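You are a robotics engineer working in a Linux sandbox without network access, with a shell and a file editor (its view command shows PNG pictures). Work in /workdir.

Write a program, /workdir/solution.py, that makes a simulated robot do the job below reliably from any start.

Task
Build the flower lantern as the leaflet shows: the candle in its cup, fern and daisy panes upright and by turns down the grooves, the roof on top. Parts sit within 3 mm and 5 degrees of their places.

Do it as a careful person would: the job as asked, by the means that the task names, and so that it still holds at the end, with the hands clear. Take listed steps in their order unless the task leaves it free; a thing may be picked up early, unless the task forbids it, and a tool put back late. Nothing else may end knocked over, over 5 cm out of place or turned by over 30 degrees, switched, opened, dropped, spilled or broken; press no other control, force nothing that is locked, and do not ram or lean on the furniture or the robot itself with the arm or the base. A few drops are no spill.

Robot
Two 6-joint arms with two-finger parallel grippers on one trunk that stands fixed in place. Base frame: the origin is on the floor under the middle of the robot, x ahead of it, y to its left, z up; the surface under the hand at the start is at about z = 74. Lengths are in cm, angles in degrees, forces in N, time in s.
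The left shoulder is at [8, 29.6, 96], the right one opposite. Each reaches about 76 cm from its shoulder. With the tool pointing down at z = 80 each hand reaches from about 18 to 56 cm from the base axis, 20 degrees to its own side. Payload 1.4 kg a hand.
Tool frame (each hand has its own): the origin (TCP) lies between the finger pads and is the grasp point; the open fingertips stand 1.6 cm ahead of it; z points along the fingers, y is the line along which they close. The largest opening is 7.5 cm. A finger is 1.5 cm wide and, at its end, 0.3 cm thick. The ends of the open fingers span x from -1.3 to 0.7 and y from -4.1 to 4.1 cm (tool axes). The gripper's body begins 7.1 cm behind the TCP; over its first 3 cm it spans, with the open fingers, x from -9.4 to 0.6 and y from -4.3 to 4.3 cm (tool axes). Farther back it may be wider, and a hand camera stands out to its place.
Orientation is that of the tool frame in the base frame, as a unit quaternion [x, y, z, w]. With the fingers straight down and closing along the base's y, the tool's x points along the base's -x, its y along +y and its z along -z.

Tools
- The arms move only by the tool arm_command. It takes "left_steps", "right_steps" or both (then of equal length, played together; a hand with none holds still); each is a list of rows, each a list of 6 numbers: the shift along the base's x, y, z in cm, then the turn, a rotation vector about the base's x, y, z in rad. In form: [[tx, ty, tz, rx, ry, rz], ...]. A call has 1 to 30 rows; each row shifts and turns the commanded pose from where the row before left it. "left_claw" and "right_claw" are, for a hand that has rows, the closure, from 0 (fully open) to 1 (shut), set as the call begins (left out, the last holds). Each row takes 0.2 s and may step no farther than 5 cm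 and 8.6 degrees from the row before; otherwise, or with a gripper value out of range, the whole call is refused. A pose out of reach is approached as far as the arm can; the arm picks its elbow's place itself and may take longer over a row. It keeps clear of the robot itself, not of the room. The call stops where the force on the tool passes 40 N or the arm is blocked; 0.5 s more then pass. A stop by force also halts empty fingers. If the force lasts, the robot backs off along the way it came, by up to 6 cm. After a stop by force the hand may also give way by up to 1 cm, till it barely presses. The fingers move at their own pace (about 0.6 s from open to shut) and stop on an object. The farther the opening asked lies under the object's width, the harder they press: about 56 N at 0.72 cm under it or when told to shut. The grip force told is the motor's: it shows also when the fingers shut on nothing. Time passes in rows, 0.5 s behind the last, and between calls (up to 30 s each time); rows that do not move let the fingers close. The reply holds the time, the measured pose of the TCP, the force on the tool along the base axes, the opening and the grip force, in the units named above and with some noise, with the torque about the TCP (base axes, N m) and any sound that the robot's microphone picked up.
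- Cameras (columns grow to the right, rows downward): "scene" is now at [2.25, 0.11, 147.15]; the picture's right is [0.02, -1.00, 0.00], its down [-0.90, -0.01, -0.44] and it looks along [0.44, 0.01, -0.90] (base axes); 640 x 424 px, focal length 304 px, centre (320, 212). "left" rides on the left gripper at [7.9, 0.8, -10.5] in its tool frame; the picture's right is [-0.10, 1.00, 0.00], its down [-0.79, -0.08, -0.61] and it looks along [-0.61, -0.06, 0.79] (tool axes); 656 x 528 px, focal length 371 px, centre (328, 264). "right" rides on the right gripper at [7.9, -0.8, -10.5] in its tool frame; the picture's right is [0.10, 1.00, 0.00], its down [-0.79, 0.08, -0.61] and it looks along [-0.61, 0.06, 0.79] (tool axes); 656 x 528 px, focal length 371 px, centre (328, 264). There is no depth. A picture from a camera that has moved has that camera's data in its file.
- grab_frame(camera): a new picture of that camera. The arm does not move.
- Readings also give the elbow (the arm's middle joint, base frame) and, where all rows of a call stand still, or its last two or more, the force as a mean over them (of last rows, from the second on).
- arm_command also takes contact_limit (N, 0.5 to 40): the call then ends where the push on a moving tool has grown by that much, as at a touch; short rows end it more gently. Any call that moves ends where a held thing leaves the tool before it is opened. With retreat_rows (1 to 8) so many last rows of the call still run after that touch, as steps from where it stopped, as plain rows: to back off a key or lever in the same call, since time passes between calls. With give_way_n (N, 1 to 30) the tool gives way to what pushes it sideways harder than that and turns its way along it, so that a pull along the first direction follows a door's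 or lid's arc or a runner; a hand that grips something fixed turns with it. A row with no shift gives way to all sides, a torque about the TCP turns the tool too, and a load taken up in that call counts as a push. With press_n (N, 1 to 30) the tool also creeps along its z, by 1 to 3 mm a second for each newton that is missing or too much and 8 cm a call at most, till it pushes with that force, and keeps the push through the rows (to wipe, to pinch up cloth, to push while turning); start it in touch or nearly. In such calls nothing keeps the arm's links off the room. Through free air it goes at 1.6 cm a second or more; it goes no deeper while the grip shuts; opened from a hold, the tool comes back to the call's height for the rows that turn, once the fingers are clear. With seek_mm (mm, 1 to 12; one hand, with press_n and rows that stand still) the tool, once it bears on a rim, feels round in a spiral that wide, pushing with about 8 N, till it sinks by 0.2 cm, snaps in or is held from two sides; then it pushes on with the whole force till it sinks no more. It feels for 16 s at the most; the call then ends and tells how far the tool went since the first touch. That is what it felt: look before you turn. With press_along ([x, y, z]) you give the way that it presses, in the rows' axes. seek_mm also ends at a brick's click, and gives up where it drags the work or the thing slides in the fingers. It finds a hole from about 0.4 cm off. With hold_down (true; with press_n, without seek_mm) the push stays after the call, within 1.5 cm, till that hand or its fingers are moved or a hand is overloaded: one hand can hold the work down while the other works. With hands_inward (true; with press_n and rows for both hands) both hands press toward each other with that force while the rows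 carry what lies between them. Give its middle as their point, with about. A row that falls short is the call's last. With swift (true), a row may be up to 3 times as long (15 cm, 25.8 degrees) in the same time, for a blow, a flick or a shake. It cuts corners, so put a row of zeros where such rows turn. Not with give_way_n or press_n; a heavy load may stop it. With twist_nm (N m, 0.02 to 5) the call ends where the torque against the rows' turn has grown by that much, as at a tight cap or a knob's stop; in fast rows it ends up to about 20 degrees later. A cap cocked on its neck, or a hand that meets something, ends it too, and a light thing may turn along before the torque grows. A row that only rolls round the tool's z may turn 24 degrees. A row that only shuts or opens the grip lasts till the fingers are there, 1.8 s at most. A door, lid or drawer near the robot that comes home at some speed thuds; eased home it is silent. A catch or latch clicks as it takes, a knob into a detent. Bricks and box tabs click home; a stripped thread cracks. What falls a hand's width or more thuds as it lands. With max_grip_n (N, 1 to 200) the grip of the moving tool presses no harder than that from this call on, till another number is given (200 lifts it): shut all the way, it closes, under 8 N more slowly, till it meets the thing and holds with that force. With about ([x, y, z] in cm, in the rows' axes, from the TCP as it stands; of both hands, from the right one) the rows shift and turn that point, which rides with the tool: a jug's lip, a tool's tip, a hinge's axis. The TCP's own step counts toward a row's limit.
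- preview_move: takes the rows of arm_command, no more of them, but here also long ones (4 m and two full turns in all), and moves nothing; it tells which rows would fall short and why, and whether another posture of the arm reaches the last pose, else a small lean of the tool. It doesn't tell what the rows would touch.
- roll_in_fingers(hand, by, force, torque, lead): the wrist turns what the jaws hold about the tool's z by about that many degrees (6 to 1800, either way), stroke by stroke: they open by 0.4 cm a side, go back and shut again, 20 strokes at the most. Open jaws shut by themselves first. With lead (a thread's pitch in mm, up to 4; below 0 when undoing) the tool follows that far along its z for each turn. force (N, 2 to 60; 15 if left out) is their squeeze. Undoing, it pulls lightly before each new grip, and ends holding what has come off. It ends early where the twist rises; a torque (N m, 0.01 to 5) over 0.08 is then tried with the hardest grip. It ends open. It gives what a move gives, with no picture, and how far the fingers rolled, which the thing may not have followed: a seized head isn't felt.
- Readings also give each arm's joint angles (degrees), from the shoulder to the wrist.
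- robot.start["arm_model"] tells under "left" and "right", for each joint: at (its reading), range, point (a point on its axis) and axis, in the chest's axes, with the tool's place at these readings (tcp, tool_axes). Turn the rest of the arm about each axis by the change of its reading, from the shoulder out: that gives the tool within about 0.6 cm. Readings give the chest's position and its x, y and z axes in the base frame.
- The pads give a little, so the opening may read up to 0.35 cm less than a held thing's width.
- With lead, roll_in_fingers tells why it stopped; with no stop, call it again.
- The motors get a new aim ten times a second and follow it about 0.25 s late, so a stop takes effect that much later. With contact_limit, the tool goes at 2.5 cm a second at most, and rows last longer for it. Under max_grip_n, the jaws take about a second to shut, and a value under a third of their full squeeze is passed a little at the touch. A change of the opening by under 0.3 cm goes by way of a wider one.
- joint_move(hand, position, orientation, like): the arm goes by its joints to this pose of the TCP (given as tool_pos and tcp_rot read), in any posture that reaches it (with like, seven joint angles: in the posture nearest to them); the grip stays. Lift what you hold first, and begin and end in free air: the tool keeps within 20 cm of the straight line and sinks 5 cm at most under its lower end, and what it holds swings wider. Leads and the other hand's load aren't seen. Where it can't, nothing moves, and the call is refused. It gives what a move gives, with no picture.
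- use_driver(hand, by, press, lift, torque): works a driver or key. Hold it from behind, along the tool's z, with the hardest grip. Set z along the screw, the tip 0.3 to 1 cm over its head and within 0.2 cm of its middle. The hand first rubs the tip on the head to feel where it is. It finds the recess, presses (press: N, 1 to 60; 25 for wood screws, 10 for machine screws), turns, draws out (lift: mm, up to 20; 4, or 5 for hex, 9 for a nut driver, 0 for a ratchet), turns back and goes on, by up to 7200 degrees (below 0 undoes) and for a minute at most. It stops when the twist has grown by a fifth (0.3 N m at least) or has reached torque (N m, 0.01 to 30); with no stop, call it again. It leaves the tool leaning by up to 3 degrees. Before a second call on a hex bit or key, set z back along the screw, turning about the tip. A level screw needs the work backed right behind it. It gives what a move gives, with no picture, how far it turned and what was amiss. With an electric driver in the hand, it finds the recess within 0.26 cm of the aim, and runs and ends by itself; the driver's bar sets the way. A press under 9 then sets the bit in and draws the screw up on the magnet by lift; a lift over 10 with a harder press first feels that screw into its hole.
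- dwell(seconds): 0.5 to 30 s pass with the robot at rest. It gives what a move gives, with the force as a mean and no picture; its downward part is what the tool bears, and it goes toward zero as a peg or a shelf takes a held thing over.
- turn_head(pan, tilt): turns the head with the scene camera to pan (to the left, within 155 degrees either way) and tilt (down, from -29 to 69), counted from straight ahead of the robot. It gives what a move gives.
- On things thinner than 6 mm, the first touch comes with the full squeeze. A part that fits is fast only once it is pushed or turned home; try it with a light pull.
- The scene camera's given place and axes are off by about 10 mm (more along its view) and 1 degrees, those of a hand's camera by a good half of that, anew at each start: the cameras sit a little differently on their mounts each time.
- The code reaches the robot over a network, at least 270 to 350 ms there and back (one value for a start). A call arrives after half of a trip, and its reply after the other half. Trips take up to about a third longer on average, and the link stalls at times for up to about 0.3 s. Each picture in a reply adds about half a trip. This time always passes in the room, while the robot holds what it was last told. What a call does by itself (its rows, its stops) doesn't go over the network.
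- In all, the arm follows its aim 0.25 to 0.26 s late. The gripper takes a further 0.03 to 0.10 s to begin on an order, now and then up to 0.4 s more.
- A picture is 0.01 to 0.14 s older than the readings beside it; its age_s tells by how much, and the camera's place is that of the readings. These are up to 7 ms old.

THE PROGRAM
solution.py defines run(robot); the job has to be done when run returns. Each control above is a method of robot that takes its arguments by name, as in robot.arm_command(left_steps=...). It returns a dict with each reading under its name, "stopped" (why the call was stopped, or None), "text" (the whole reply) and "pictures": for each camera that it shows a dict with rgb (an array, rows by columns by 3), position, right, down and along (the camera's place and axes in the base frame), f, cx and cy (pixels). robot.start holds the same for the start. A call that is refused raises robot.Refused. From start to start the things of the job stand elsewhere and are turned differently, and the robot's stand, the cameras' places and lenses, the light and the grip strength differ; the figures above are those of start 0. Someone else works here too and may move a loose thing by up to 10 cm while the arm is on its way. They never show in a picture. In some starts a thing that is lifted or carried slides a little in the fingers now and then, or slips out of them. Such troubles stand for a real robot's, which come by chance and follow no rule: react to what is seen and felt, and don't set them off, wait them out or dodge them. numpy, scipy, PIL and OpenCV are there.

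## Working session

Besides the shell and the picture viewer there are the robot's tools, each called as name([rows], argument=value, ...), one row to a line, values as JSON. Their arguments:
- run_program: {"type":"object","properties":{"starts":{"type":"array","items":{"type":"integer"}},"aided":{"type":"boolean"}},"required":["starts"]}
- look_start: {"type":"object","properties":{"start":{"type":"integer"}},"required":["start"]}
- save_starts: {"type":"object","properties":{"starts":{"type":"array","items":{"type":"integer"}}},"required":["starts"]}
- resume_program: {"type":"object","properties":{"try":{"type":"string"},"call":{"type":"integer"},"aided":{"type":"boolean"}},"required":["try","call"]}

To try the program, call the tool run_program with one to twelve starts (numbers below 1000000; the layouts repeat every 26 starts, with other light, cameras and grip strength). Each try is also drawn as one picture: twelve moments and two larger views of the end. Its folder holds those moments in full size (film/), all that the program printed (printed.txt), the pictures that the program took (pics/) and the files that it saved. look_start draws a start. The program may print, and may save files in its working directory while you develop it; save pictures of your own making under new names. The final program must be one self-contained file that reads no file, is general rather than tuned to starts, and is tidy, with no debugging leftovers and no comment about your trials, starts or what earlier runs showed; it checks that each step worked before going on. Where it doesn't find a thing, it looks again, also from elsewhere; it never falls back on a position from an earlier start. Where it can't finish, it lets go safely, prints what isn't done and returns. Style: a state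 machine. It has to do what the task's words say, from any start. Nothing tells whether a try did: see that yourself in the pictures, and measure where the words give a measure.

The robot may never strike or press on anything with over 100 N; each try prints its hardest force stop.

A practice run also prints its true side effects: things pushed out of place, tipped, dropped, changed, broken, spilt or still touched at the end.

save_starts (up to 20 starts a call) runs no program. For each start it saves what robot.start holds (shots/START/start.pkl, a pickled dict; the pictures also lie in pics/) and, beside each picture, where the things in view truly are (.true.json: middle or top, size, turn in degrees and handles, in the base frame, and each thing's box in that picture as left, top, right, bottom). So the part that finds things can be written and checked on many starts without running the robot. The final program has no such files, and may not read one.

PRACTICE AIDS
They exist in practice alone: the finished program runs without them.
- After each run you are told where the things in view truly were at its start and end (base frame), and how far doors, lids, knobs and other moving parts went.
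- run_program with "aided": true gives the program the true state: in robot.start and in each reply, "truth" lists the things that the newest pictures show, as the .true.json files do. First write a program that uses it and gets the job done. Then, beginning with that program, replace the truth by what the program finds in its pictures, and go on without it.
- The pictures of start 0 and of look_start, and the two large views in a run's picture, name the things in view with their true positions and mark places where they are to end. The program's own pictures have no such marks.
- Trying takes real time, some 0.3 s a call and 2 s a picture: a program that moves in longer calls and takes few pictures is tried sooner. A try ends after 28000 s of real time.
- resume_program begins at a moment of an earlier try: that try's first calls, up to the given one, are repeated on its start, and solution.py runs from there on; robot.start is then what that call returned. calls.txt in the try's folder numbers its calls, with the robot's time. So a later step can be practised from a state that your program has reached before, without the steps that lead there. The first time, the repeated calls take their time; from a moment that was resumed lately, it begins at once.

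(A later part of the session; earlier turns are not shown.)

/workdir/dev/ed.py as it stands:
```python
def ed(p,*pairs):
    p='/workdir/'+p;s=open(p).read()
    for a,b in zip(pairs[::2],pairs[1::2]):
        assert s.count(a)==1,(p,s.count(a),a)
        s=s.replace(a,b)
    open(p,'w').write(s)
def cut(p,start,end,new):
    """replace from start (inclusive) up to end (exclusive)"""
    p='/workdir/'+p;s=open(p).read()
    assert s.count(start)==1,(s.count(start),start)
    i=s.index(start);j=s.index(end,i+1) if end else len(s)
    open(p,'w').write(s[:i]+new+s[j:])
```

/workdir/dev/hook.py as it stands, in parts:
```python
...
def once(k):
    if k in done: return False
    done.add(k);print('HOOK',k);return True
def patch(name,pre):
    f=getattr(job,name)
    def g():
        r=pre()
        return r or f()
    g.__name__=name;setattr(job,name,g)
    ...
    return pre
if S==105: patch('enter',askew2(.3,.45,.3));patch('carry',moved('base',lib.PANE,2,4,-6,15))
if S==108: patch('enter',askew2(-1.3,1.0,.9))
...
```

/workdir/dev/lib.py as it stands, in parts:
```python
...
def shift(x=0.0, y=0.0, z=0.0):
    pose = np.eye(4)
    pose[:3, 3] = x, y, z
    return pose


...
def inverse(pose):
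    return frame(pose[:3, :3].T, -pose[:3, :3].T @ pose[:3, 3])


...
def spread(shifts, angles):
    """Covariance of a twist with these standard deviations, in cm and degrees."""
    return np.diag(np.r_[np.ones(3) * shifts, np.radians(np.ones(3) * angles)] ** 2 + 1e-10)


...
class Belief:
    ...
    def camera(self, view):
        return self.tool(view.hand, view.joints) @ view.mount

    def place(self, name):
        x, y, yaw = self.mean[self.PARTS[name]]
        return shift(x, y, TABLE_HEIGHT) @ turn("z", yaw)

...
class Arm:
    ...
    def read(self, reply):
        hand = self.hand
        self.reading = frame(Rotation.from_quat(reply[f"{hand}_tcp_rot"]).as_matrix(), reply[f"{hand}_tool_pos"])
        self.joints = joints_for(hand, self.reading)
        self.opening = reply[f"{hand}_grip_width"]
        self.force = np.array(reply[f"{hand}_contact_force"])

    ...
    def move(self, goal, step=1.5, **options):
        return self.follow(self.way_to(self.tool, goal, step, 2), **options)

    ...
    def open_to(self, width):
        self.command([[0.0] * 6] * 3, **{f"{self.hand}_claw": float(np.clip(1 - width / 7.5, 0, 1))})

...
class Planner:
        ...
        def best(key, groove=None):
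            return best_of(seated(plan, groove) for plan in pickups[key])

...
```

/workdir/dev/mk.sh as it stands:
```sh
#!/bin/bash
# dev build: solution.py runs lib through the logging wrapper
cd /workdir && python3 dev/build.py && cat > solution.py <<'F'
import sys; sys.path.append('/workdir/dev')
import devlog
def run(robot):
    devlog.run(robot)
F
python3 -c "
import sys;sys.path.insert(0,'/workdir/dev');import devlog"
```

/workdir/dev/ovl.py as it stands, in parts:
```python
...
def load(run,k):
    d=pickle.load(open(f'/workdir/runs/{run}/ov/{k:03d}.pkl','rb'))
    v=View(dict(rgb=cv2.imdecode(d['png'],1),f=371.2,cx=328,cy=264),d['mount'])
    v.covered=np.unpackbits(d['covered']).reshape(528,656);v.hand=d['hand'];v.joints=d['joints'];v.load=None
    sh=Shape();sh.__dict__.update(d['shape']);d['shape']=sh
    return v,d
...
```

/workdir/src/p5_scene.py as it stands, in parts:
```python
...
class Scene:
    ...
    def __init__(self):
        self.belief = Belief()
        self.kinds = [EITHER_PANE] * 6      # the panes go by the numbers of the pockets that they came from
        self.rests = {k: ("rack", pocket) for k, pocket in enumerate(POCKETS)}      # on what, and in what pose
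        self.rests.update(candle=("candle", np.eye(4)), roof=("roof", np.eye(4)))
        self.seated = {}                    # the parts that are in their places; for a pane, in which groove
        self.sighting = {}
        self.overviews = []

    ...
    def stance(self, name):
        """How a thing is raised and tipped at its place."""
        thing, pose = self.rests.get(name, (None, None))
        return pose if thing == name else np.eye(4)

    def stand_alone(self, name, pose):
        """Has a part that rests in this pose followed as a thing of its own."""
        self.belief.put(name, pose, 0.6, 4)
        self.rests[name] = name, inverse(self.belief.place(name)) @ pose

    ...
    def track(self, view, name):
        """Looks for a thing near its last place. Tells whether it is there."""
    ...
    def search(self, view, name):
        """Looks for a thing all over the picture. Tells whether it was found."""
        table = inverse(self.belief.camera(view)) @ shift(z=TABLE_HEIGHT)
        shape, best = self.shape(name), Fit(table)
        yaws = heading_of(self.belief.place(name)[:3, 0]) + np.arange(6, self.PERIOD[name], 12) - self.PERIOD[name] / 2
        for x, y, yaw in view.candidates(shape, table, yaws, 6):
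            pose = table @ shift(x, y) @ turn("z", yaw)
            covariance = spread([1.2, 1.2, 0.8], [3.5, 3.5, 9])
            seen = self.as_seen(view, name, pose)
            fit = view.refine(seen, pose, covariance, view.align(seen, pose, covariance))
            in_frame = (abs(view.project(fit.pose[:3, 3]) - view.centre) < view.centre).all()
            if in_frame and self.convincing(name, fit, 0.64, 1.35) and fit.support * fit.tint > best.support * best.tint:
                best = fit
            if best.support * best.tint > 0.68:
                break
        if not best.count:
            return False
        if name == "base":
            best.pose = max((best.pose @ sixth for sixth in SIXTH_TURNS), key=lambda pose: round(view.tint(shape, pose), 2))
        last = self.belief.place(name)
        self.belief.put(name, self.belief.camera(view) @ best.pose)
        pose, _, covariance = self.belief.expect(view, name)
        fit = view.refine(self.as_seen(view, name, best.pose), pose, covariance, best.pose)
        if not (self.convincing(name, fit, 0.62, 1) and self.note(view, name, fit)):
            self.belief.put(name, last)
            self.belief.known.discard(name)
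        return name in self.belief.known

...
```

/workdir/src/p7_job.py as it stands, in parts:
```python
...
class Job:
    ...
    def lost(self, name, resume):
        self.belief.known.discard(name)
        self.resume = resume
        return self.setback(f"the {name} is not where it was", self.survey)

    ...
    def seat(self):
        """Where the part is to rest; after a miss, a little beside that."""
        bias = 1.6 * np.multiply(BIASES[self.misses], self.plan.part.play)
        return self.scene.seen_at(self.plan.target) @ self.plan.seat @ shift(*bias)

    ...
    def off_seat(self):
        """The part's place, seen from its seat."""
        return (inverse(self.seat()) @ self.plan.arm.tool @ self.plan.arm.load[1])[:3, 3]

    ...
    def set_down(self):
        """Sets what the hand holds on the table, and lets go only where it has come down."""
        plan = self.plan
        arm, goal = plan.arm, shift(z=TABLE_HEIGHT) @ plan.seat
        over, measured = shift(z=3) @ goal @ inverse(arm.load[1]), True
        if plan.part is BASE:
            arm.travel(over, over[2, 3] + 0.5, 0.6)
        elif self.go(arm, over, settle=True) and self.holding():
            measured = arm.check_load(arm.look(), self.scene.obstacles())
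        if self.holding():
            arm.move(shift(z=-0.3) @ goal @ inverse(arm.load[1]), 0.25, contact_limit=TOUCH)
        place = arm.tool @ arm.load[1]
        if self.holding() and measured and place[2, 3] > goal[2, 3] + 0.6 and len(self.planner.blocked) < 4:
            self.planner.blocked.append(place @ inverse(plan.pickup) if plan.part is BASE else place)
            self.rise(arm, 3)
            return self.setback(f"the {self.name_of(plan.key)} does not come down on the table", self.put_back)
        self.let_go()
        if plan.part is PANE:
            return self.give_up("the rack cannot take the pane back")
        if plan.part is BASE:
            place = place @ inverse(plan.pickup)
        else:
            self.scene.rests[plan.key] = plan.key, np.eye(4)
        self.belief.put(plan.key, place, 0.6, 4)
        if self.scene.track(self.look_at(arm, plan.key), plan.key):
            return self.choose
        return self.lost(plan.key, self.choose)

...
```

run_program(starts=[105,108,109,110,116,117], aided=true)

```text
start 105: the program ran to its end; ended at 687 s after 291 calls; force stops 0; side effects: none; picture: runs/028_start105/film.png
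truly, at the start (base frame, cm): lantern base middle [38.9, -0.2, 79.6], turned 169.0 degrees; battery candle middle [27.9, -14.5, 77.2], turned 106.0 degrees; fern pane middle [28.7, 26.2, 79.6], turned -98.0 degrees; daisy pane middle [27.9, 18.3, 79.6], turned -98.0 degrees; fern pane middle [34.0, 17.4, 79.6], turned -98.0 degrees; daisy pane middle [35.2, 25.3, 79.6], turned -98.0 degrees; fern pane middle [41.0, 24.5, 79.6], turned -98.0 degrees; daisy pane middle [39.9, 16.5, 79.6], turned -98.0 degrees; lantern roof middle [40.7, -21.6, 76.7], turned 95.0 degrees; pane stand middle [34.4, 21.4, 75.2], turned -98.0 degrees; letter k block middle [31.0, 46.0, 75.2], turned -85.0 degrees; letter a block middle [38.0, 46.0, 75.2], turned -87.0 degrees; leaflet middle [59.7, 3.0, 87.3], turned -90.0 degrees; locking wedge middle [31.0, 52.5, 75.0], turned -90.0 degrees; letter s block middle [38.5, 52.5, 75.2], turned -95.0 degrees; daisy block middle [45.6, 50.5, 75.2], turned -88.0 degrees
truly, at the end (base frame, cm): lantern base middle [38.9, -0.2, 79.6], turned 169.0 degrees; battery candle middle [39.0, -0.3, 78.6], turned 127.0 degrees; fern pane middle [34.6, 3.6, 80.4], turned -131.0 degrees; fern pane middle [37.8, -5.8, 80.4], turned -10.0 degrees; daisy pane middle [33.4, -2.0, 80.4], turned 109.0 degrees; fern pane middle [44.3, 1.7, 80.4], turned 109.0 degrees; daisy pane middle [40.0, 5.4, 80.4], turned -11.0 degrees; lantern roof middle [38.8, -0.2, 87.3], turned 109.0 degrees; letter k block middle [31.0, 46.0, 75.2], turned -85.0 degrees; locking wedge middle [31.0, 52.5, 75.0], turned -90.0 degrees; letter a block middle [38.0, 46.0, 75.2], turned -87.0 degrees; letter s block middle [38.5, 52.5, 75.2], turned -95.0 degrees; daisy block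 middle [45.6, 50.5, 75.2], turned -88.0 degrees; corrugated card middle [19.4, -72.5, 75.4], turned -90.0 degrees; white blotter middle [27.6, -72.5, 75.3], turned -90.0 degrees; pane stand middle [34.5, 21.4, 75.2], turned -98.0 degrees
The base is not where it was.
The roof has slipped out of the fingers.
The roof is not where it was.
The roof is not yet in its place.
The lantern is built.
maxrss 343

start 108: the program ran to its end; ended at 658 s after 266 calls; force stops 0; side effects: none; picture: runs/028_start108/film.png
truly, at the start (base frame, cm): lantern base middle [36.2, 7.7, 79.6], turned -90.0 degrees; battery candle middle [24.1, -4.3, 77.2], turned 134.0 degrees; fern pane middle [28.4, 35.3, 79.6], turned -123.0 degrees; daisy pane middle [24.2, 28.5, 79.6], turned -123.0 degrees; fern pane middle [29.4, 25.1, 79.6], turned -123.0 degrees; daisy pane middle [33.8, 31.7, 79.6], turned -123.0 degrees; fern pane middle [38.7, 28.5, 79.6], turned -123.0 degrees; daisy pane middle [34.3, 21.8, 79.6], turned -123.0 degrees; lantern roof middle [33.8, -17.7, 76.7], turned -90.0 degrees; pane stand middle [31.5, 28.5, 75.2], turned -123.0 degrees; letter a block middle [33.0, 51.0, 75.2], turned -87.0 degrees; letter k block middle [26.0, 51.0, 75.2], turned -85.0 degrees; leaflet middle [54.7, 8.0, 87.3], turned -90.0 degrees; daisy block middle [40.6, 55.5, 75.2], turned -88.0 degrees; letter s block middle [33.5, 57.5, 75.2], turned -95.0 degrees; locking wedge middle [26.0, 57.5, 75.0], turned -90.0 degrees
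truly, at the end (base frame, cm): lantern base middle [36.2, 7.7, 79.6], turned -90.0 degrees; fern pane middle [33.2, 12.6, 80.4], turned -149.0 degrees; daisy pane middle [30.4, 7.8, 80.4], turned 91.0 degrees; fern pane middle [33.3, 2.8, 80.4], turned 151.0 degrees; lantern roof middle [36.2, 7.7, 87.3], turned -90.0 degrees; letter k block middle [26.0, 51.0, 75.2], turned -85.0 degrees; locking wedge middle [26.0, 57.5, 75.0], turned -90.0 degrees; letter a block middle [33.0, 51.0, 75.2], turned -87.0 degrees; letter s block middle [33.5, 57.5, 75.2], turned -95.0 degrees; pane stand middle [31.4, 28.5, 75.2], turned -123.0 degrees; white blotter middle [22.6, -67.5, 75.3], turned -90.0 degrees; daisy block middle [40.6, 55.5, 75.2], turned -88.0 degrees; corrugated card middle [14.4, -67.5, 75.4], turned -90.0 degrees; felt pad middle [30.8, -67.5, 75.4], turned -90.0 degrees; top board middle [39.0, -67.5, 75.8], turned -90.0 degrees; type chase middle [35.0, 72.0, 74.7], turned -90.0 degrees
The roof is not yet in its place.
The lantern is built.
maxrss 333

start 109: the program ran to its end; ended at 666 s after 287 calls; force stops 0; side effects: none; picture: runs/028_start109/film.png
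truly, at the start (base frame, cm): lantern base middle [35.3, -10.6, 79.6], turned -174.0 degrees; battery candle middle [32.8, -25.7, 77.2], turned -21.0 degrees; fern pane middle [31.6, 15.0, 79.6], turned -92.0 degrees; daisy pane middle [31.6, 7.0, 79.6], turned -92.0 degrees; fern pane middle [37.8, 6.8, 79.6], turned -92.0 degrees; daisy pane middle [38.1, 14.8, 79.6], turned -92.0 degrees; fern pane middle [44.0, 14.6, 79.6], turned -92.0 degrees; daisy pane middle [43.7, 6.6, 79.6], turned -92.0 degrees; lantern roof middle [33.9, -37.4, 76.7], turned 0.0 degrees; locking wedge middle [31.0, 37.5, 75.0], turned -90.0 degrees; letter s block middle [38.5, 37.5, 75.2], turned -95.0 degrees; letter k block middle [31.0, 31.0, 75.2], turned -85.0 degrees; type chase middle [40.0, 52.0, 74.7], turned -90.0 degrees; letter a block middle [38.0, 31.0, 75.2], turned -87.0 degrees; daisy block middle [45.6, 35.5, 75.2], turned -88.0 degrees; leaflet middle [59.7, -12.0, 87.3], turned -90.0 degrees
truly, at the end (base frame, cm): lantern base middle [35.3, -10.6, 79.6], turned -174.0 degrees; battery candle middle [35.4, -10.5, 78.6], turned -26.0 degrees; fern pane middle [30.1, -8.1, 80.4], turned -114.0 degrees; fern pane middle [35.8, -16.3, 80.4], turned -174.0 degrees; daisy pane middle [34.7, -4.8, 80.4], turned 6.0 degrees; fern pane middle [39.9, -7.2, 80.4], turned -54.0 degrees; daisy pane middle [30.6, -13.9, 80.4], turned -54.0 degrees; lantern roof middle [35.3, -10.5, 87.3], turned 6.0 degrees; letter s block middle [38.5, 37.5, 75.2], turned -95.0 degrees; type chase middle [40.0, 52.0, 74.7], turned -90.0 degrees; letter a block middle [38.0, 31.0, 75.2], turned -87.0 degrees; daisy block middle [45.6, 35.5, 75.2], turned -88.0 degrees; leaflet middle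 [59.7, 52.0, 87.3], turned -90.0 degrees
The lantern is built.
maxrss 316

start 110: the program ran to its end; ended at 258 s after 104 calls; force stops 0; side effects: none; picture: runs/028_start110/film.png
truly, at the start (base frame, cm): lantern base middle [38.6, 7.8, 79.6], turned -112.0 degrees; battery candle middle [30.6, -15.4, 77.2], turned -125.0 degrees; fern pane middle [36.5, 34.6, 79.6], turned -83.0 degrees; daisy pane middle [37.8, 26.7, 79.6], turned -83.0 degrees; fern pane middle [44.0, 27.5, 79.6], turned -83.0 degrees; daisy pane middle [43.0, 35.4, 79.6], turned -83.0 degrees; fern pane middle [48.8, 36.2, 79.6], turned -83.0 degrees; daisy pane middle [49.9, 28.2, 79.6], turned -83.0 degrees; lantern roof middle [43.4, -17.0, 76.7], turned -89.0 degrees; pane stand middle [43.3, 31.4, 75.2], turned -83.0 degrees; letter k block middle [36.0, 51.0, 75.2], turned -85.0 degrees; letter a block middle [43.0, 51.0, 75.2], turned -87.0 degrees; locking wedge middle [36.0, 57.5, 75.0], turned -90.0 degrees; letter s block middle [43.5, 57.5, 75.2], turned -95.0 degrees; leaflet middle [64.1, 6.5, 87.3], turned -90.0 degrees; daisy block middle [50.6, 55.5, 75.2], turned -88.0 degrees
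truly, at the end (base frame, cm): lantern base middle [38.6, 7.8, 79.6], turned -112.0 degrees; battery candle middle [38.7, 7.8, 78.6], turned -87.0 degrees; fern pane middle [33.3, 10.0, 80.4], turned 68.0 degrees; daisy pane middle [37.4, 26.7, 79.6], turned -83.0 degrees; fern pane middle [40.8, 27.0, 80.0], turned -83.0 degrees; daisy pane middle [43.0, 35.4, 79.6], turned -83.0 degrees; fern pane middle [49.0, 36.2, 79.6], turned -83.0 degrees; daisy pane middle [50.0, 28.3, 79.6], turned -83.0 degrees; lantern roof middle [43.4, -17.0, 76.7], turned -89.0 degrees; letter k block middle [36.0, 51.0, 75.2], turned -85.0 degrees; locking wedge middle [36.0, 57.5, 75.0], turned -90.0 degrees; corrugated card middle [24.4, -67.5, 75.4], turned -90.0 degrees; letter a block middle [43.0, 51.0, 75.2], turned -87.0 degrees; white blotter middle [32.6, -67.5, 75.3], turned -90.0 degrees; letter s block middle [43.5, 57.5, 75.2], turned -95.0 degrees; pane stand middle [43.4, 31.4, 75.2], turned -83.0 degrees
The fern pane has slipped out of the fingers.
Not done, as the fern pane is not to be found. Not in place: daisy pane, daisy pane, fern pane, fern pane, daisy pane, roof.
maxrss 294

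start 116: the program ran to its end; ended at 658 s after 279 calls; force stops 0; side effects: none; picture: runs/028_start116/film.png
truly, at the start (base frame, cm): lantern base middle [38.9, -4.8, 79.6], turned -104.0 degrees; battery candle middle [24.9, -12.0, 77.2], turned -134.0 degrees; fern pane middle [28.7, 26.3, 79.6], turned -94.0 degrees; daisy pane middle [28.4, 18.3, 79.6], turned -94.0 degrees; fern pane middle [34.6, 17.9, 79.6], turned -94.0 degrees; daisy pane middle [35.1, 25.9, 79.6], turned -94.0 degrees; fern pane middle [41.0, 25.5, 79.6], turned -94.0 degrees; daisy pane middle [40.5, 17.5, 79.6], turned -94.0 degrees; lantern roof middle [36.4, -25.7, 76.7], turned -89.0 degrees; pane stand middle [34.7, 21.9, 75.2], turned -94.0 degrees; letter k block middle [31.0, 41.0, 75.2], turned -85.0 degrees; letter a block middle [38.0, 41.0, 75.2], turned -87.0 degrees; locking wedge middle [31.0, 47.5, 75.0], turned -90.0 degrees; letter s block middle [38.5, 47.5, 75.2], turned -95.0 degrees; daisy block middle [45.6, 45.5, 75.2], turned -88.0 degrees; leaflet middle [59.7, -2.0, 87.3], turned -90.0 degrees
truly, at the end (base frame, cm): lantern base middle [38.9, -4.8, 79.6], turned -104.0 degrees; battery candle middle [39.0, -4.8, 78.6], turned -134.0 degrees; fern pane middle [37.5, 0.7, 80.4], turned 16.0 degrees; daisy pane middle [40.4, -10.3, 80.4], turned -164.0 degrees; fern pane middle [44.5, -6.2, 80.4], turned -105.0 degrees; daisy pane middle [33.4, -3.4, 80.4], turned -104.0 degrees; fern pane middle [35.0, -8.9, 80.4], turned -44.0 degrees; daisy pane middle [43.0, -0.7, 80.4], turned -44.0 degrees; lantern roof middle [38.9, -4.8, 87.3], turned -104.0 degrees; locking wedge middle [31.0, 47.5, 75.0], turned -90.0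 degrees; letter k block middle [31.0, 41.0, 75.2], turned -85.0 degrees; letter a block middle [38.0, 41.0, 75.2], turned -87.0 degrees; letter s block middle [38.5, 47.5, 75.2], turned -95.0 degrees; daisy block middle [45.6, 45.5, 75.2], turned -88.0 degrees; type chase middle [40.0, 62.0, 74.7], turned -90.0 degrees; pane stand middle [34.6, 21.9, 75.2], turned -94.0 degrees
The daisy pane has slipped out of the fingers.
The lantern is built.
maxrss 342

start 117: the program ran to its end; ended at 256 s after 90 calls; force stops 0; side effects: none; picture: runs/028_start117/film.png
truly, at the start (base frame, cm): lantern base middle [48.1, -3.3, 79.6], turned -92.0 degrees; battery candle middle [34.4, -0.9, 77.2], turned -10.0 degrees; fern pane middle [36.0, 22.1, 79.6], turned -86.0 degrees; daisy pane middle [36.9, 14.1, 79.6], turned -86.0 degrees; fern pane middle [43.1, 14.6, 79.6], turned -86.0 degrees; daisy pane middle [42.5, 22.6, 79.6], turned -86.0 degrees; fern pane middle [48.4, 23.0, 79.6], turned -86.0 degrees; daisy pane middle [49.0, 15.0, 79.6], turned -86.0 degrees; lantern roof middle [45.7, -25.2, 76.7], turned -93.0 degrees; locking wedge middle [41.0, 47.5, 75.0], turned -90.0 degrees; letter k block middle [41.0, 41.0, 75.2], turned -85.0 degrees; letter s block middle [48.5, 47.5, 75.2], turned -95.0 degrees; letter a block middle [48.0, 41.0, 75.2], turned -87.0 degrees; type chase middle [50.0, 62.0, 74.7], turned -90.0 degrees; daisy block middle [55.6, 45.5, 75.2], turned -88.0 degrees; pane stand middle [42.6, 18.6, 75.2], turned -86.0 degrees
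truly, at the end (base frame, cm): lantern base middle [42.9, -1.1, 79.6], turned -67.0 degrees; battery candle middle [43.0, -1.1, 78.6], turned 27.0 degrees; fern pane middle [34.3, 21.9, 80.6], turned -86.0 degrees; daisy pane middle [36.9, 14.1, 79.6], turned -86.0 degrees; fern pane middle [43.1, 14.6, 79.6], turned -86.0 degrees; daisy pane middle [42.5, 22.6, 79.6], turned -86.0 degrees; fern pane middle [48.4, 23.0, 79.6], turned -86.0 degrees; daisy pane middle [49.1, 15.0, 79.6], turned -86.0 degrees; lantern roof middle [45.7, -25.2, 76.7], turned -93.0 degrees; locking wedge middle [41.0, 47.5, 75.0], turned -90.0 degrees; letter k block middle [41.0, 41.0, 75.2], turned -85.0 degrees; letter a block middle [48.0, 41.0, 75.2], turned -87.0 degrees; letter s block middle [48.5, 47.5, 75.2], turned -95.0 degrees; corrugated card middle [29.4, -77.5, 75.4], turned -90.0 degrees; type chase middle [50.0, 62.0, 74.7], turned -90.0 degrees
The fern pane has slipped out of the fingers.
Not done, as the fern pane is not to be found. Not in place: fern pane, daisy pane, daisy pane, fern pane, fern pane, daisy pane, roof.
maxrss 301
```

```bash
cd /workdir; grep -B16 -A22 "roof has slipped" runs/028_start105/log.txt | cut -c1-150; grep -A14 "HOOK drop" runs/028_start110/log.txt | cut -c1-150;  grep -A14 "HOOK drop" runs/028_start117/log.txt | cut -c1-150; python3 - <<'E'
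import cv2,glob
ims=[]
for r in ('028_start110','028_start117'):
    f=sorted(glob.glob(f'/workdir/runs/{r}/ov/*.jpg'))[-3];ims.append(cv2.resize(cv2.imread(f),(820,660)))
cv2.imwrite('/workdir/dev/v.png',cv2.hconcat(ims))
E
```

```text
  [97] find_part r base s0.88 t0.91 n37 -0.1 -0.0 0.6 -0.4 -0.1 0.0
CHOOSE call 221 t526 real821
PLAN roof right key roof groove None tilt 10 margin 6.0
APPROACH call 221 t526 real821
  [98] track r roof s0.77 t0.95 n118 -1.9 -4.5 -1.4 -0.5 0.2 -0.0
  [99] track r roof s0.79 t0.96 n131 -0.9 -2.2 -1.3 -0.6 0.1 0.1
GRASP call 226 t538 real837
  [100] track r roof s0.76 t0.93 n139 -0.4 -1.4 -0.9 -0.4 0.0 0.0
  [101] take r  s0.85 t0.98 n114 0.2 -0.1 -0.2 -0.1 -0.0 -0.1
LIFT call 231 t547 real849
    TRUE lantern roof [40.5, -21.6, 78.8] y95.0 t1
CARRY call 232 t550 real851
    STOP 233 stopped in row 10 (right hand): the held thing left the tool; the commanded pose is now the measured one
    TRUE lantern roof [39.4, -20.7, 76.7] y100.0 t0
    move False True [-24.2 -71.6  -4.6  -0.6   0.8  -7.4] sag [ 1.  -0.3  1.6  0.2 -0.2 -0.2]
DROPPED call 233 t552 real854
The roof has slipped out of the fingers.
VERIFY call 235 t556 real858
  [102] track r base s0.76 t0.86 n97 0.5 3.9 2.3 0.3 0.1 0.0
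  [103] find_part r base s0.31 t0.16 n172 1.9 -0.4 13.0 0.5 -0.2 0.6
  [104] find_part r base s0.35 t0.13 n181 4.5 13.5 -5.7 -3.8 12.6 -5.8
  [105] find_part r base s0.37 t0.16 n179 18.0 -2.8 -18.6 -1.0 6.6 1.6
  [106] track r base s0.78 t0.90 n88 0.2 -0.2 1.3 0.0 0.1 -0.2
  [107] find_part r base s0.35 t0.21 n179 6.2 0.3 -8.1 5.9 3.0 0.4
  [108] find_part r base s0.34 t0.16 n172 16.8 -17.8 -7.1 -0.3 -1.0 0.4
  [109] find_part r base s0.40 t0.22 n179 7.7 -1.8 -10.4 7.9 2.7 0.4
  [110] track r base s0.72 t0.88 n119 -1.3 -0.3 -0.5 -0.1 0.3 -0.1
  [111] find_part r base s0.29 t0.25 n190 0.3 1.8 8.0 -1.2 -1.1 0.0
  [112] find_part r base s0.31 t0.23 n190 10.4 15.1 1.1 -2.6 -2.2 4.9
  [113] find_part r base s0.30 t0.22 n191 2.6 13.9 4.3 1.8 6.5 9.1
SEEK call 241 t569 real881
The roof is not where it was.
SURVEY call 241 t569 real881
  [114] track r base s0.80 t0.84 n382 1.2 -6.0 -3.0 -0.5 0.0 -0.4
  [115] search r roof s0.83 t0.97 n201 0.0 0.0 0.0 0.0 0.0 0.0
CHOOSE call 243 t575 real889
PLAN roof right key roof groove None tilt 10 margin 6.0
APPROACH call 243 t575 real889
    move True True [-0.4 -3.4  5.6  0.3 -0.7 -1.1] sag [ 1.2  2.5 -3.2 -0.   0.3  0.7]
HOOK drop140428134318800
    TRUE fern pane [44.0, 27.4, 89.3] y-83.0 t1
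    TRUE daisy pane [37.4, 26.7, 79.6] y-83.0 t4
    TRUE fern pane [40.8, 27.0, 80.0] y-83.0 t41
DROPPED call 89 t227 real342
The fern pane has slipped out of the fingers.
VERIFY call 91 t230 real345
  [44] track l base s0.88 t0.80 n394 2.1 -2.1 1.9 -0.3 -0.5 -0.2
  [45] find_part l base s0.37 t0.00 n30 1.0 -1.4 -4.9 -0.8 2.0 -0.3
  [46] track l base s0.83 t0.81 n486 0.7 -0.4 0.9 -0.4 0.0 0.3
  [47] find_part l base s0.47 t0.00 n47 1.2 -0.0 13.2 -2.0 1.8 -0.1
  [48] track l base s0.83 t0.90 n441 -2.0 -0.0 -0.8 -0.2 0.3 0.1
  [49] find_part l base s0.74 t0.00 n34 -0.5 -0.2 1.8 0.3 -1.3 1.4
SEEK call 97 t240 real361
  [50] track l rack s0.84 t0.80 n206 -2.0 2.0 -0.3 0.3 0.1 0.1
HOOK drop140544843973328
    TRUE fern pane [36.2, 22.0, 91.1] y-86.0 t1
    SOUND 73 heard: thud
    TRUE fern pane [34.3, 21.9, 80.6] y-86.0 t24
DROPPED call 75 t222 real343
The fern pane has slipped out of the fingers.
VERIFY call 77 t225 real346
  [39] track l base s0.79 t0.77 n566 0.9 -3.5 0.2 -0.2 0.0 0.0
  [40] find_part l base s0.17 t0.00 n48 -0.1 -1.0 4.8 1.0 -0.0 -0.2
  [41] track l base s0.80 t0.81 n485 -2.0 -0.2 -0.6 -0.1 0.3 -0.1
  [42] find_part l base s0.20 t0.00 n47 -0.1 0.1 -0.0 0.2 0.5 -0.7
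  [43] track l base s0.85 t0.80 n518 -0.5 -0.5 0.2 -0.1 -0.2 -0.3
  [44] find_part l base s0.20 t0.00 n48 0.0 -0.7 3.1 0.9 1.3 -0.6
SEEK call 83 t238 real365
  [45] track l rack s0.77 t0.78 n181 -1.1 1.4 -0.2 0.3 0.1 0.2
```

View /workdir/dev/v.png

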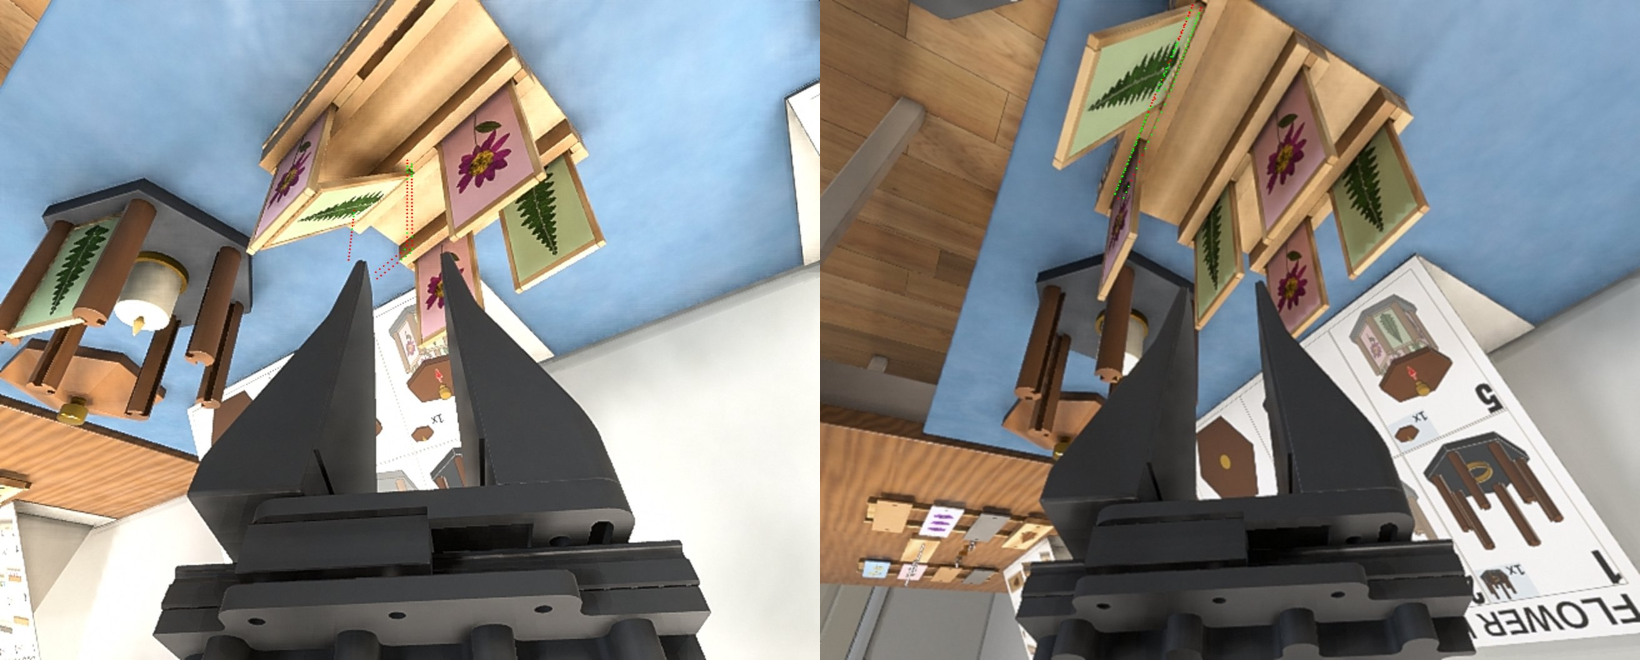

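```bash
cd /workdir/dev; export OMP_NUM_THREADS=1 OPENBLAS_NUM_THREADS=1; cat > e1.py <<'E'
from ed import *
ed('src/p5_scene.py','''        self.sighting = {}
''','''        self.fallen = set()                 # the parts that may have come to lean on something
        self.sighting = {}
''','''            covariance = spread([1.2, 1.2, 0.8], [3.5, 3.5, 9])
''','''            covariance = spread([1.2, 1.2, 0.8], [3.5, 3.5, 9]) * (9 if name in self.fallen else 1)
''','''        last = self.belief.place(name)
        self.belief.put(name, self.belief.camera(view) @ best.pose)
''','''        last, found = self.belief.place(name), self.belief.camera(view) @ best.pose
        if name in self.fallen:
            self.stand_alone(name, found @ self.stance(name))
            return self.track(view, name)
        self.belief.put(name, found)
''')
ed('src/p7_job.py','''            scene.rests[plan.key] = plan.key, np.eye(4)
            return self.lost(plan.key, self.choose)
        rest''','''            scene.rests[plan.key] = plan.key, np.eye(4)
            scene.fallen.add(plan.key)
            return self.lost(plan.key, self.choose)
        rest''')
E
python3 e1.py; cd ..; bash dev/mk.sh; cd dev; python3 - <<'E'
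s=open('hook.py').read();s=s[:s.index('if S==105')]
s+='''
def droproof(dist,h):
    def pre():
        if job.plan.part is lib.ROOF and once('droproof'):
            a=job.plan.arm;off=job.off_seat()[:2];off=off/np.linalg.norm(off)*dist
            a.move(job.seat()@lib.shift(*off,h)@lib.inverse(a.load[1]),settle=True);a.open_to(5);a.open_to(0)
    return pre
def skip():
    # leave out all but two panes
    sc=job.scene
    if len(sc.seated)==1 and once('skip'):
        f=[k for k in range(6) if sc.kinds[k]==lib.FERN];d=[k for k in range(6) if sc.kinds[k]!=lib.FERN]
        job._k=dict(zip(f[1:]+d[1:],(2,4,3,5)))
    if len(sc.seated)==1 and len(done)<2: pass
D={105:(13,3),108:(10,3),109:(7,3),110:(4,3),116:(15,4),117:(11.5,3)}
patch('line_up',droproof(*D[S]))
'''
open('hook.py','w').write(s)
E
```

```text
(no output)
```

run_program(starts=[105,108,109,110,116,117], aided=true)

```text
start 105: the program ran to its end; ended at 868 s after 333 calls; force stops 0; side effects: none; picture: runs/029_start105/film.png
truly, at the start (base frame, cm): lantern base middle [38.9, -0.2, 79.6], turned 169.0 degrees; battery candle middle [27.9, -14.5, 77.2], turned 106.0 degrees; fern pane middle [28.7, 26.2, 79.6], turned -98.0 degrees; daisy pane middle [27.9, 18.3, 79.6], turned -98.0 degrees; fern pane middle [34.0, 17.4, 79.6], turned -98.0 degrees; daisy pane middle [35.2, 25.3, 79.6], turned -98.0 degrees; fern pane middle [41.0, 24.5, 79.6], turned -98.0 degrees; daisy pane middle [39.9, 16.5, 79.6], turned -98.0 degrees; lantern roof middle [40.7, -21.6, 76.7], turned 95.0 degrees; pane stand middle [34.4, 21.4, 75.2], turned -98.0 degrees; letter k block middle [31.0, 46.0, 75.2], turned -85.0 degrees; letter a block middle [38.0, 46.0, 75.2], turned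 -87.0 degrees; leaflet middle [59.7, 3.0, 87.3], turned -90.0 degrees; locking wedge middle [31.0, 52.5, 75.0], turned -90.0 degrees; letter s block middle [38.5, 52.5, 75.2], turned -95.0 degrees; daisy block middle [45.6, 50.5, 75.2], turned -88.0 degrees
truly, at the end (base frame, cm): lantern base middle [38.9, -0.2, 79.6], turned 169.0 degrees; battery candle middle [39.0, -0.2, 78.6], turned 124.0 degrees; fern pane middle [34.6, 3.6, 80.4], turned -131.0 degrees; fern pane middle [44.3, 1.7, 80.4], turned -70.0 degrees; daisy pane middle [33.5, -2.0, 80.4], turned 109.0 degrees; fern pane middle [37.8, -5.9, 80.4], turned 169.0 degrees; daisy pane middle [39.9, 5.5, 80.4], turned -11.0 degrees; lantern roof middle [38.9, -0.2, 87.3], turned 109.0 degrees; letter k block middle [31.0, 46.0, 75.2], turned -85.0 degrees; locking wedge middle [31.0, 52.5, 75.0], turned -90.0 degrees; letter a block middle [38.0, 46.0, 75.2], turned -87.0 degrees; letter s block middle [38.5, 52.5, 75.2], turned -95.0 degrees; daisy block middle [45.6, 50.5, 75.2], turned -88.0 degrees; corrugated card middle [19.4, -72.5, 75.4], turned -90.0 degrees; white blotter middle [27.6, -72.5, 75.3], turned -90.0 degrees; pane stand middle [34.5, 21.4, 75.2], turned -98.0 degrees
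The roof has slipped out of the fingers.
The roof is not where it was.
The roof has slipped out of the fingers.
The roof is not where it was.
The roof has slipped out of the fingers.
The roof is not where it was.
The roof is not where it was.
The lantern is built.
maxrss 340

start 108: the program ran to its end; ended at 899 s after 326 calls; force stops 0; side effects: none; picture: runs/029_start108/film.png
truly, at the start (base frame, cm): lantern base middle [36.2, 7.7, 79.6], turned -90.0 degrees; battery candle middle [24.1, -4.3, 77.2], turned 134.0 degrees; fern pane middle [28.4, 35.3, 79.6], turned -123.0 degrees; daisy pane middle [24.2, 28.5, 79.6], turned -123.0 degrees; fern pane middle [29.4, 25.1, 79.6], turned -123.0 degrees; daisy pane middle [33.8, 31.7, 79.6], turned -123.0 degrees; fern pane middle [38.7, 28.5, 79.6], turned -123.0 degrees; daisy pane middle [34.3, 21.8, 79.6], turned -123.0 degrees; lantern roof middle [33.8, -17.7, 76.7], turned -90.0 degrees; pane stand middle [31.5, 28.5, 75.2], turned -123.0 degrees; letter a block middle [33.0, 51.0, 75.2], turned -87.0 degrees; letter k block middle [26.0, 51.0, 75.2], turned -85.0 degrees; leaflet middle [54.7, 8.0, 87.3], turned -90.0 degrees; daisy block middle [40.6, 55.5, 75.2], turned -88.0 degrees; letter s block middle [33.5, 57.5, 75.2], turned -95.0 degrees; locking wedge middle [26.0, 57.5, 75.0], turned -90.0 degrees
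truly, at the end (base frame, cm): lantern base middle [36.2, 7.7, 79.6], turned -90.0 degrees; battery candle middle [36.3, 7.7, 78.6], turned 118.0 degrees; fern pane middle [30.4, 7.7, 80.4], turned 91.0 degrees; daisy pane middle [33.3, 2.8, 80.4], turned 151.0 degrees; fern pane middle [38.9, 12.7, 80.4], turned 151.0 degrees; daisy pane middle [33.3, 12.7, 80.4], turned -150.0 degrees; fern pane middle [39.1, 2.8, 80.4], turned -150.0 degrees; daisy pane middle [41.9, 7.7, 80.4], turned 90.0 degrees; lantern roof middle [22.3, 16.7, 76.8], turned -157.0 degrees; letter k block middle [26.0, 51.0, 75.2], turned -85.0 degrees; locking wedge middle [26.0, 57.5, 75.0], turned -90.0 degrees; letter a block middle [33.0, 51.0, 75.2], turned -87.0 degrees; letter s block middle [33.5, 57.5, 75.2], turned -95.0 degrees; pane stand middle [31.6, 28.7, 75.2], turned -123.0 degrees; white blotter middle [22.6, -67.5, 75.3], turned -90.0 degrees; corrugated card middle [14.4, -67.5, 75.4], turned -90.0 degrees
The roof has slipped out of the fingers.
The roof is not where it was.
The roof is nowhere to be seen.
The roof is nowhere to be seen.
Not done, as the roof is nowhere to be seen. Not in place: roof.
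maxrss 326

start 109: the program ran to its end; ended at 944 s after 339 calls; force stops 0; side effects: none; picture: runs/029_start109/film.png
truly, at the start (base frame, cm): lantern base middle [35.3, -10.6, 79.6], turned -174.0 degrees; battery candle middle [32.8, -25.7, 77.2], turned -21.0 degrees; fern pane middle [31.6, 15.0, 79.6], turned -92.0 degrees; daisy pane middle [31.6, 7.0, 79.6], turned -92.0 degrees; fern pane middle [37.8, 6.8, 79.6], turned -92.0 degrees; daisy pane middle [38.1, 14.8, 79.6], turned -92.0 degrees; fern pane middle [44.0, 14.6, 79.6], turned -92.0 degrees; daisy pane middle [43.7, 6.6, 79.6], turned -92.0 degrees; lantern roof middle [33.9, -37.4, 76.7], turned 0.0 degrees; locking wedge middle [31.0, 37.5, 75.0], turned -90.0 degrees; letter s block middle [38.5, 37.5, 75.2], turned -95.0 degrees; letter k block middle [31.0, 31.0, 75.2], turned -85.0 degrees; type chase middle [40.0, 52.0, 74.7], turned -90.0 degrees; letter a block middle [38.0, 31.0, 75.2], turned -87.0 degrees; daisy block middle [45.6, 35.5, 75.2], turned -88.0 degrees; leaflet middle [59.7, -12.0, 87.3], turned -90.0 degrees
truly, at the end (base frame, cm): lantern base middle [35.3, -10.6, 79.6], turned -174.0 degrees; fern pane middle [30.1, -8.1, 80.4], turned -114.0 degrees; daisy pane middle [40.4, -13.0, 80.4], turned -114.0 degrees; fern pane middle [35.8, -16.3, 80.4], turned -175.0 degrees; daisy pane middle [34.8, -4.9, 80.4], turned 6.0 degrees; fern pane middle [39.9, -7.2, 80.4], turned -54.0 degrees; daisy pane middle [30.7, -13.9, 80.4], turned -54.0 degrees; lantern roof middle [36.0, -20.4, 81.7], turned 6.0 degrees; locking wedge middle [31.0, 37.5, 75.0], turned -90.0 degrees; letter k block middle [31.0, 31.0, 75.2], turned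 -85.0 degrees; letter s block middle [38.5, 37.5, 75.2], turned -95.0 degrees; type chase middle [40.0, 52.0, 74.7], turned -90.0 degrees; letter a block middle [38.0, 31.0, 75.2], turned -87.0 degrees; daisy block middle [45.6, 35.5, 75.2], turned -88.0 degrees; leaflet middle [59.7, 52.0, 87.3], turned -90.0 degrees
The roof has slipped out of the fingers.
The roof is not where it was.
The base is nowhere to be seen.
The base is nowhere to be seen.
Not done, as the base is nowhere to be seen. Not in place: roof.
maxrss 334

start 110: the program ran to its end; ended at 656 s after 264 calls; force stops 0; side effects: none; picture: runs/029_start110/film.png
truly, at the start (base frame, cm): lantern base middle [38.6, 7.8, 79.6], turned -112.0 degrees; battery candle middle [30.6, -15.4, 77.2], turned -125.0 degrees; fern pane middle [36.5, 34.6, 79.6], turned -83.0 degrees; daisy pane middle [37.8, 26.7, 79.6], turned -83.0 degrees; fern pane middle [44.0, 27.5, 79.6], turned -83.0 degrees; daisy pane middle [43.0, 35.4, 79.6], turned -83.0 degrees; fern pane middle [48.8, 36.2, 79.6], turned -83.0 degrees; daisy pane middle [49.9, 28.2, 79.6], turned -83.0 degrees; lantern roof middle [43.4, -17.0, 76.7], turned -89.0 degrees; pane stand middle [43.3, 31.4, 75.2], turned -83.0 degrees; letter k block middle [36.0, 51.0, 75.2], turned -85.0 degrees; letter a block middle [43.0, 51.0, 75.2], turned -87.0 degrees; locking wedge middle [36.0, 57.5, 75.0], turned -90.0 degrees; letter s block middle [43.5, 57.5, 75.2], turned -95.0 degrees; leaflet middle [64.1, 6.5, 87.3], turned -90.0 degrees; daisy block middle [50.6, 55.5, 75.2], turned -88.0 degrees
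truly, at the end (base frame, cm): lantern base middle [38.6, 7.8, 79.6], turned -112.0 degrees; daisy pane middle [37.8, 13.5, 80.4], turned 8.0 degrees; fern pane middle [33.3, 10.1, 80.4], turned -112.0 degrees; daisy pane middle [34.0, 4.4, 80.4], turned 128.0 degrees; lantern roof middle [38.6, 7.9, 87.3], turned -52.0 degrees; corrugated card middle [24.4, -67.5, 75.4], turned -90.0 degrees; white blotter middle [32.6, -67.5, 75.3], turned -90.0 degrees; pane stand middle [43.3, 31.4, 75.2], turned -83.0 degrees; felt pad middle [40.8, -67.5, 75.4], turned -90.0 degrees; daisy block middle [50.6, 55.5, 75.2], turned -88.0 degrees
The roof has slipped out of the fingers.
The roof is not yet in its place.
The lantern is built.
maxrss 314

start 116: the program ran to its end; ended at 710 s after 276 calls; force stops 0; side effects: none; picture: runs/029_start116/film.png
truly, at the start (base frame, cm): lantern base middle [38.9, -4.8, 79.6], turned -104.0 degrees; battery candle middle [24.9, -12.0, 77.2], turned -134.0 degrees; fern pane middle [28.7, 26.3, 79.6], turned -94.0 degrees; daisy pane middle [28.4, 18.3, 79.6], turned -94.0 degrees; fern pane middle [34.6, 17.9, 79.6], turned -94.0 degrees; daisy pane middle [35.1, 25.9, 79.6], turned -94.0 degrees; fern pane middle [41.0, 25.5, 79.6], turned -94.0 degrees; daisy pane middle [40.5, 17.5, 79.6], turned -94.0 degrees; lantern roof middle [36.4, -25.7, 76.7], turned -89.0 degrees; pane stand middle [34.7, 21.9, 75.2], turned -94.0 degrees; letter k block middle [31.0, 41.0, 75.2], turned -85.0 degrees; letter a block middle [38.0, 41.0, 75.2], turned -87.0 degrees; locking wedge middle [31.0, 47.5, 75.0], turned -90.0 degrees; letter s block middle [38.5, 47.5, 75.2], turned -95.0 degrees; daisy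 block middle [45.6, 45.5, 75.2], turned -88.0 degrees; leaflet middle [59.7, -2.0, 87.3], turned -90.0 degrees
truly, at the end (base frame, cm): lantern base middle [38.9, -4.8, 79.6], turned -104.0 degrees; battery candle middle [38.9, -4.7, 78.6], turned -162.0 degrees; fern pane middle [33.4, -3.3, 80.4], turned -104.0 degrees; fern pane middle [40.4, -10.3, 80.4], turned -165.0 degrees; daisy pane middle [37.4, 0.7, 80.4], turned 16.0 degrees; fern pane middle [42.9, -0.7, 80.4], turned -44.0 degrees; daisy pane middle [35.0, -8.9, 80.4], turned -44.0 degrees; lantern roof middle [39.0, -4.8, 87.3], turned -104.0 degrees; locking wedge middle [31.0, 47.5, 75.0], turned -90.0 degrees; letter k block middle [31.0, 41.0, 75.2], turned -85.0 degrees; letter a block middle [38.0, 41.0, 75.2], turned -87.0 degrees; letter s block middle [38.5, 47.5, 75.2], turned -95.0 degrees; daisy block middle [45.6, 45.5, 75.2], turned -88.0 degrees; type chase middle [40.0, 62.0, 74.7], turned -90.0 degrees; pane stand middle [34.5, 21.9, 75.2], turned -94.0 degrees; corrugated card middle [19.4, -77.5, 75.4], turned -90.0 degrees
The roof has slipped out of the fingers.
The roof is not where it was.
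The lantern is built.
maxrss 339

start 117: the program ran to its end; ended at 1104 s after 374 calls; force stops 0; side effects: none; picture: runs/029_start117/film.png
truly, at the start (base frame, cm): lantern base middle [48.1, -3.3, 79.6], turned -92.0 degrees; battery candle middle [34.4, -0.9, 77.2], turned -10.0 degrees; fern pane middle [36.0, 22.1, 79.6], turned -86.0 degrees; daisy pane middle [36.9, 14.1, 79.6], turned -86.0 degrees; fern pane middle [43.1, 14.6, 79.6], turned -86.0 degrees; daisy pane middle [42.5, 22.6, 79.6], turned -86.0 degrees; fern pane middle [48.4, 23.0, 79.6], turned -86.0 degrees; daisy pane middle [49.0, 15.0, 79.6], turned -86.0 degrees; lantern roof middle [45.7, -25.2, 76.7], turned -93.0 degrees; locking wedge middle [41.0, 47.5, 75.0], turned -90.0 degrees; letter k block middle [41.0, 41.0, 75.2], turned -85.0 degrees; letter s block middle [48.5, 47.5, 75.2], turned -95.0 degrees; letter a block middle [48.0, 41.0, 75.2], turned -87.0 degrees; type chase middle [50.0, 62.0, 74.7], turned -90.0 degrees; daisy block middle [55.6, 45.5, 75.2], turned -88.0 degrees; pane stand middle [42.6, 18.6, 75.2], turned -86.0 degrees
truly, at the end (base frame, cm): lantern base middle [43.1, -1.2, 79.6], turned -69.0 degrees; fern pane middle [38.7, 2.3, 80.4], turned -129.0 degrees; daisy pane middle [44.0, 4.5, 80.4], turned -9.0 degrees; daisy pane middle [37.8, -3.3, 80.4], turned -69.0 degrees; lantern roof middle [43.2, -1.2, 87.3], turned -9.0 degrees; corrugated card middle [29.4, -77.5, 75.4], turned -90.0 degrees; white blotter middle [37.6, -77.5, 75.3], turned -90.0 degrees
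The roof has slipped out of the fingers.
The roof is not where it was.
The roof is nowhere to be seen.
The hand does not come to rest over the roof.
The lantern is built.
maxrss 353
```

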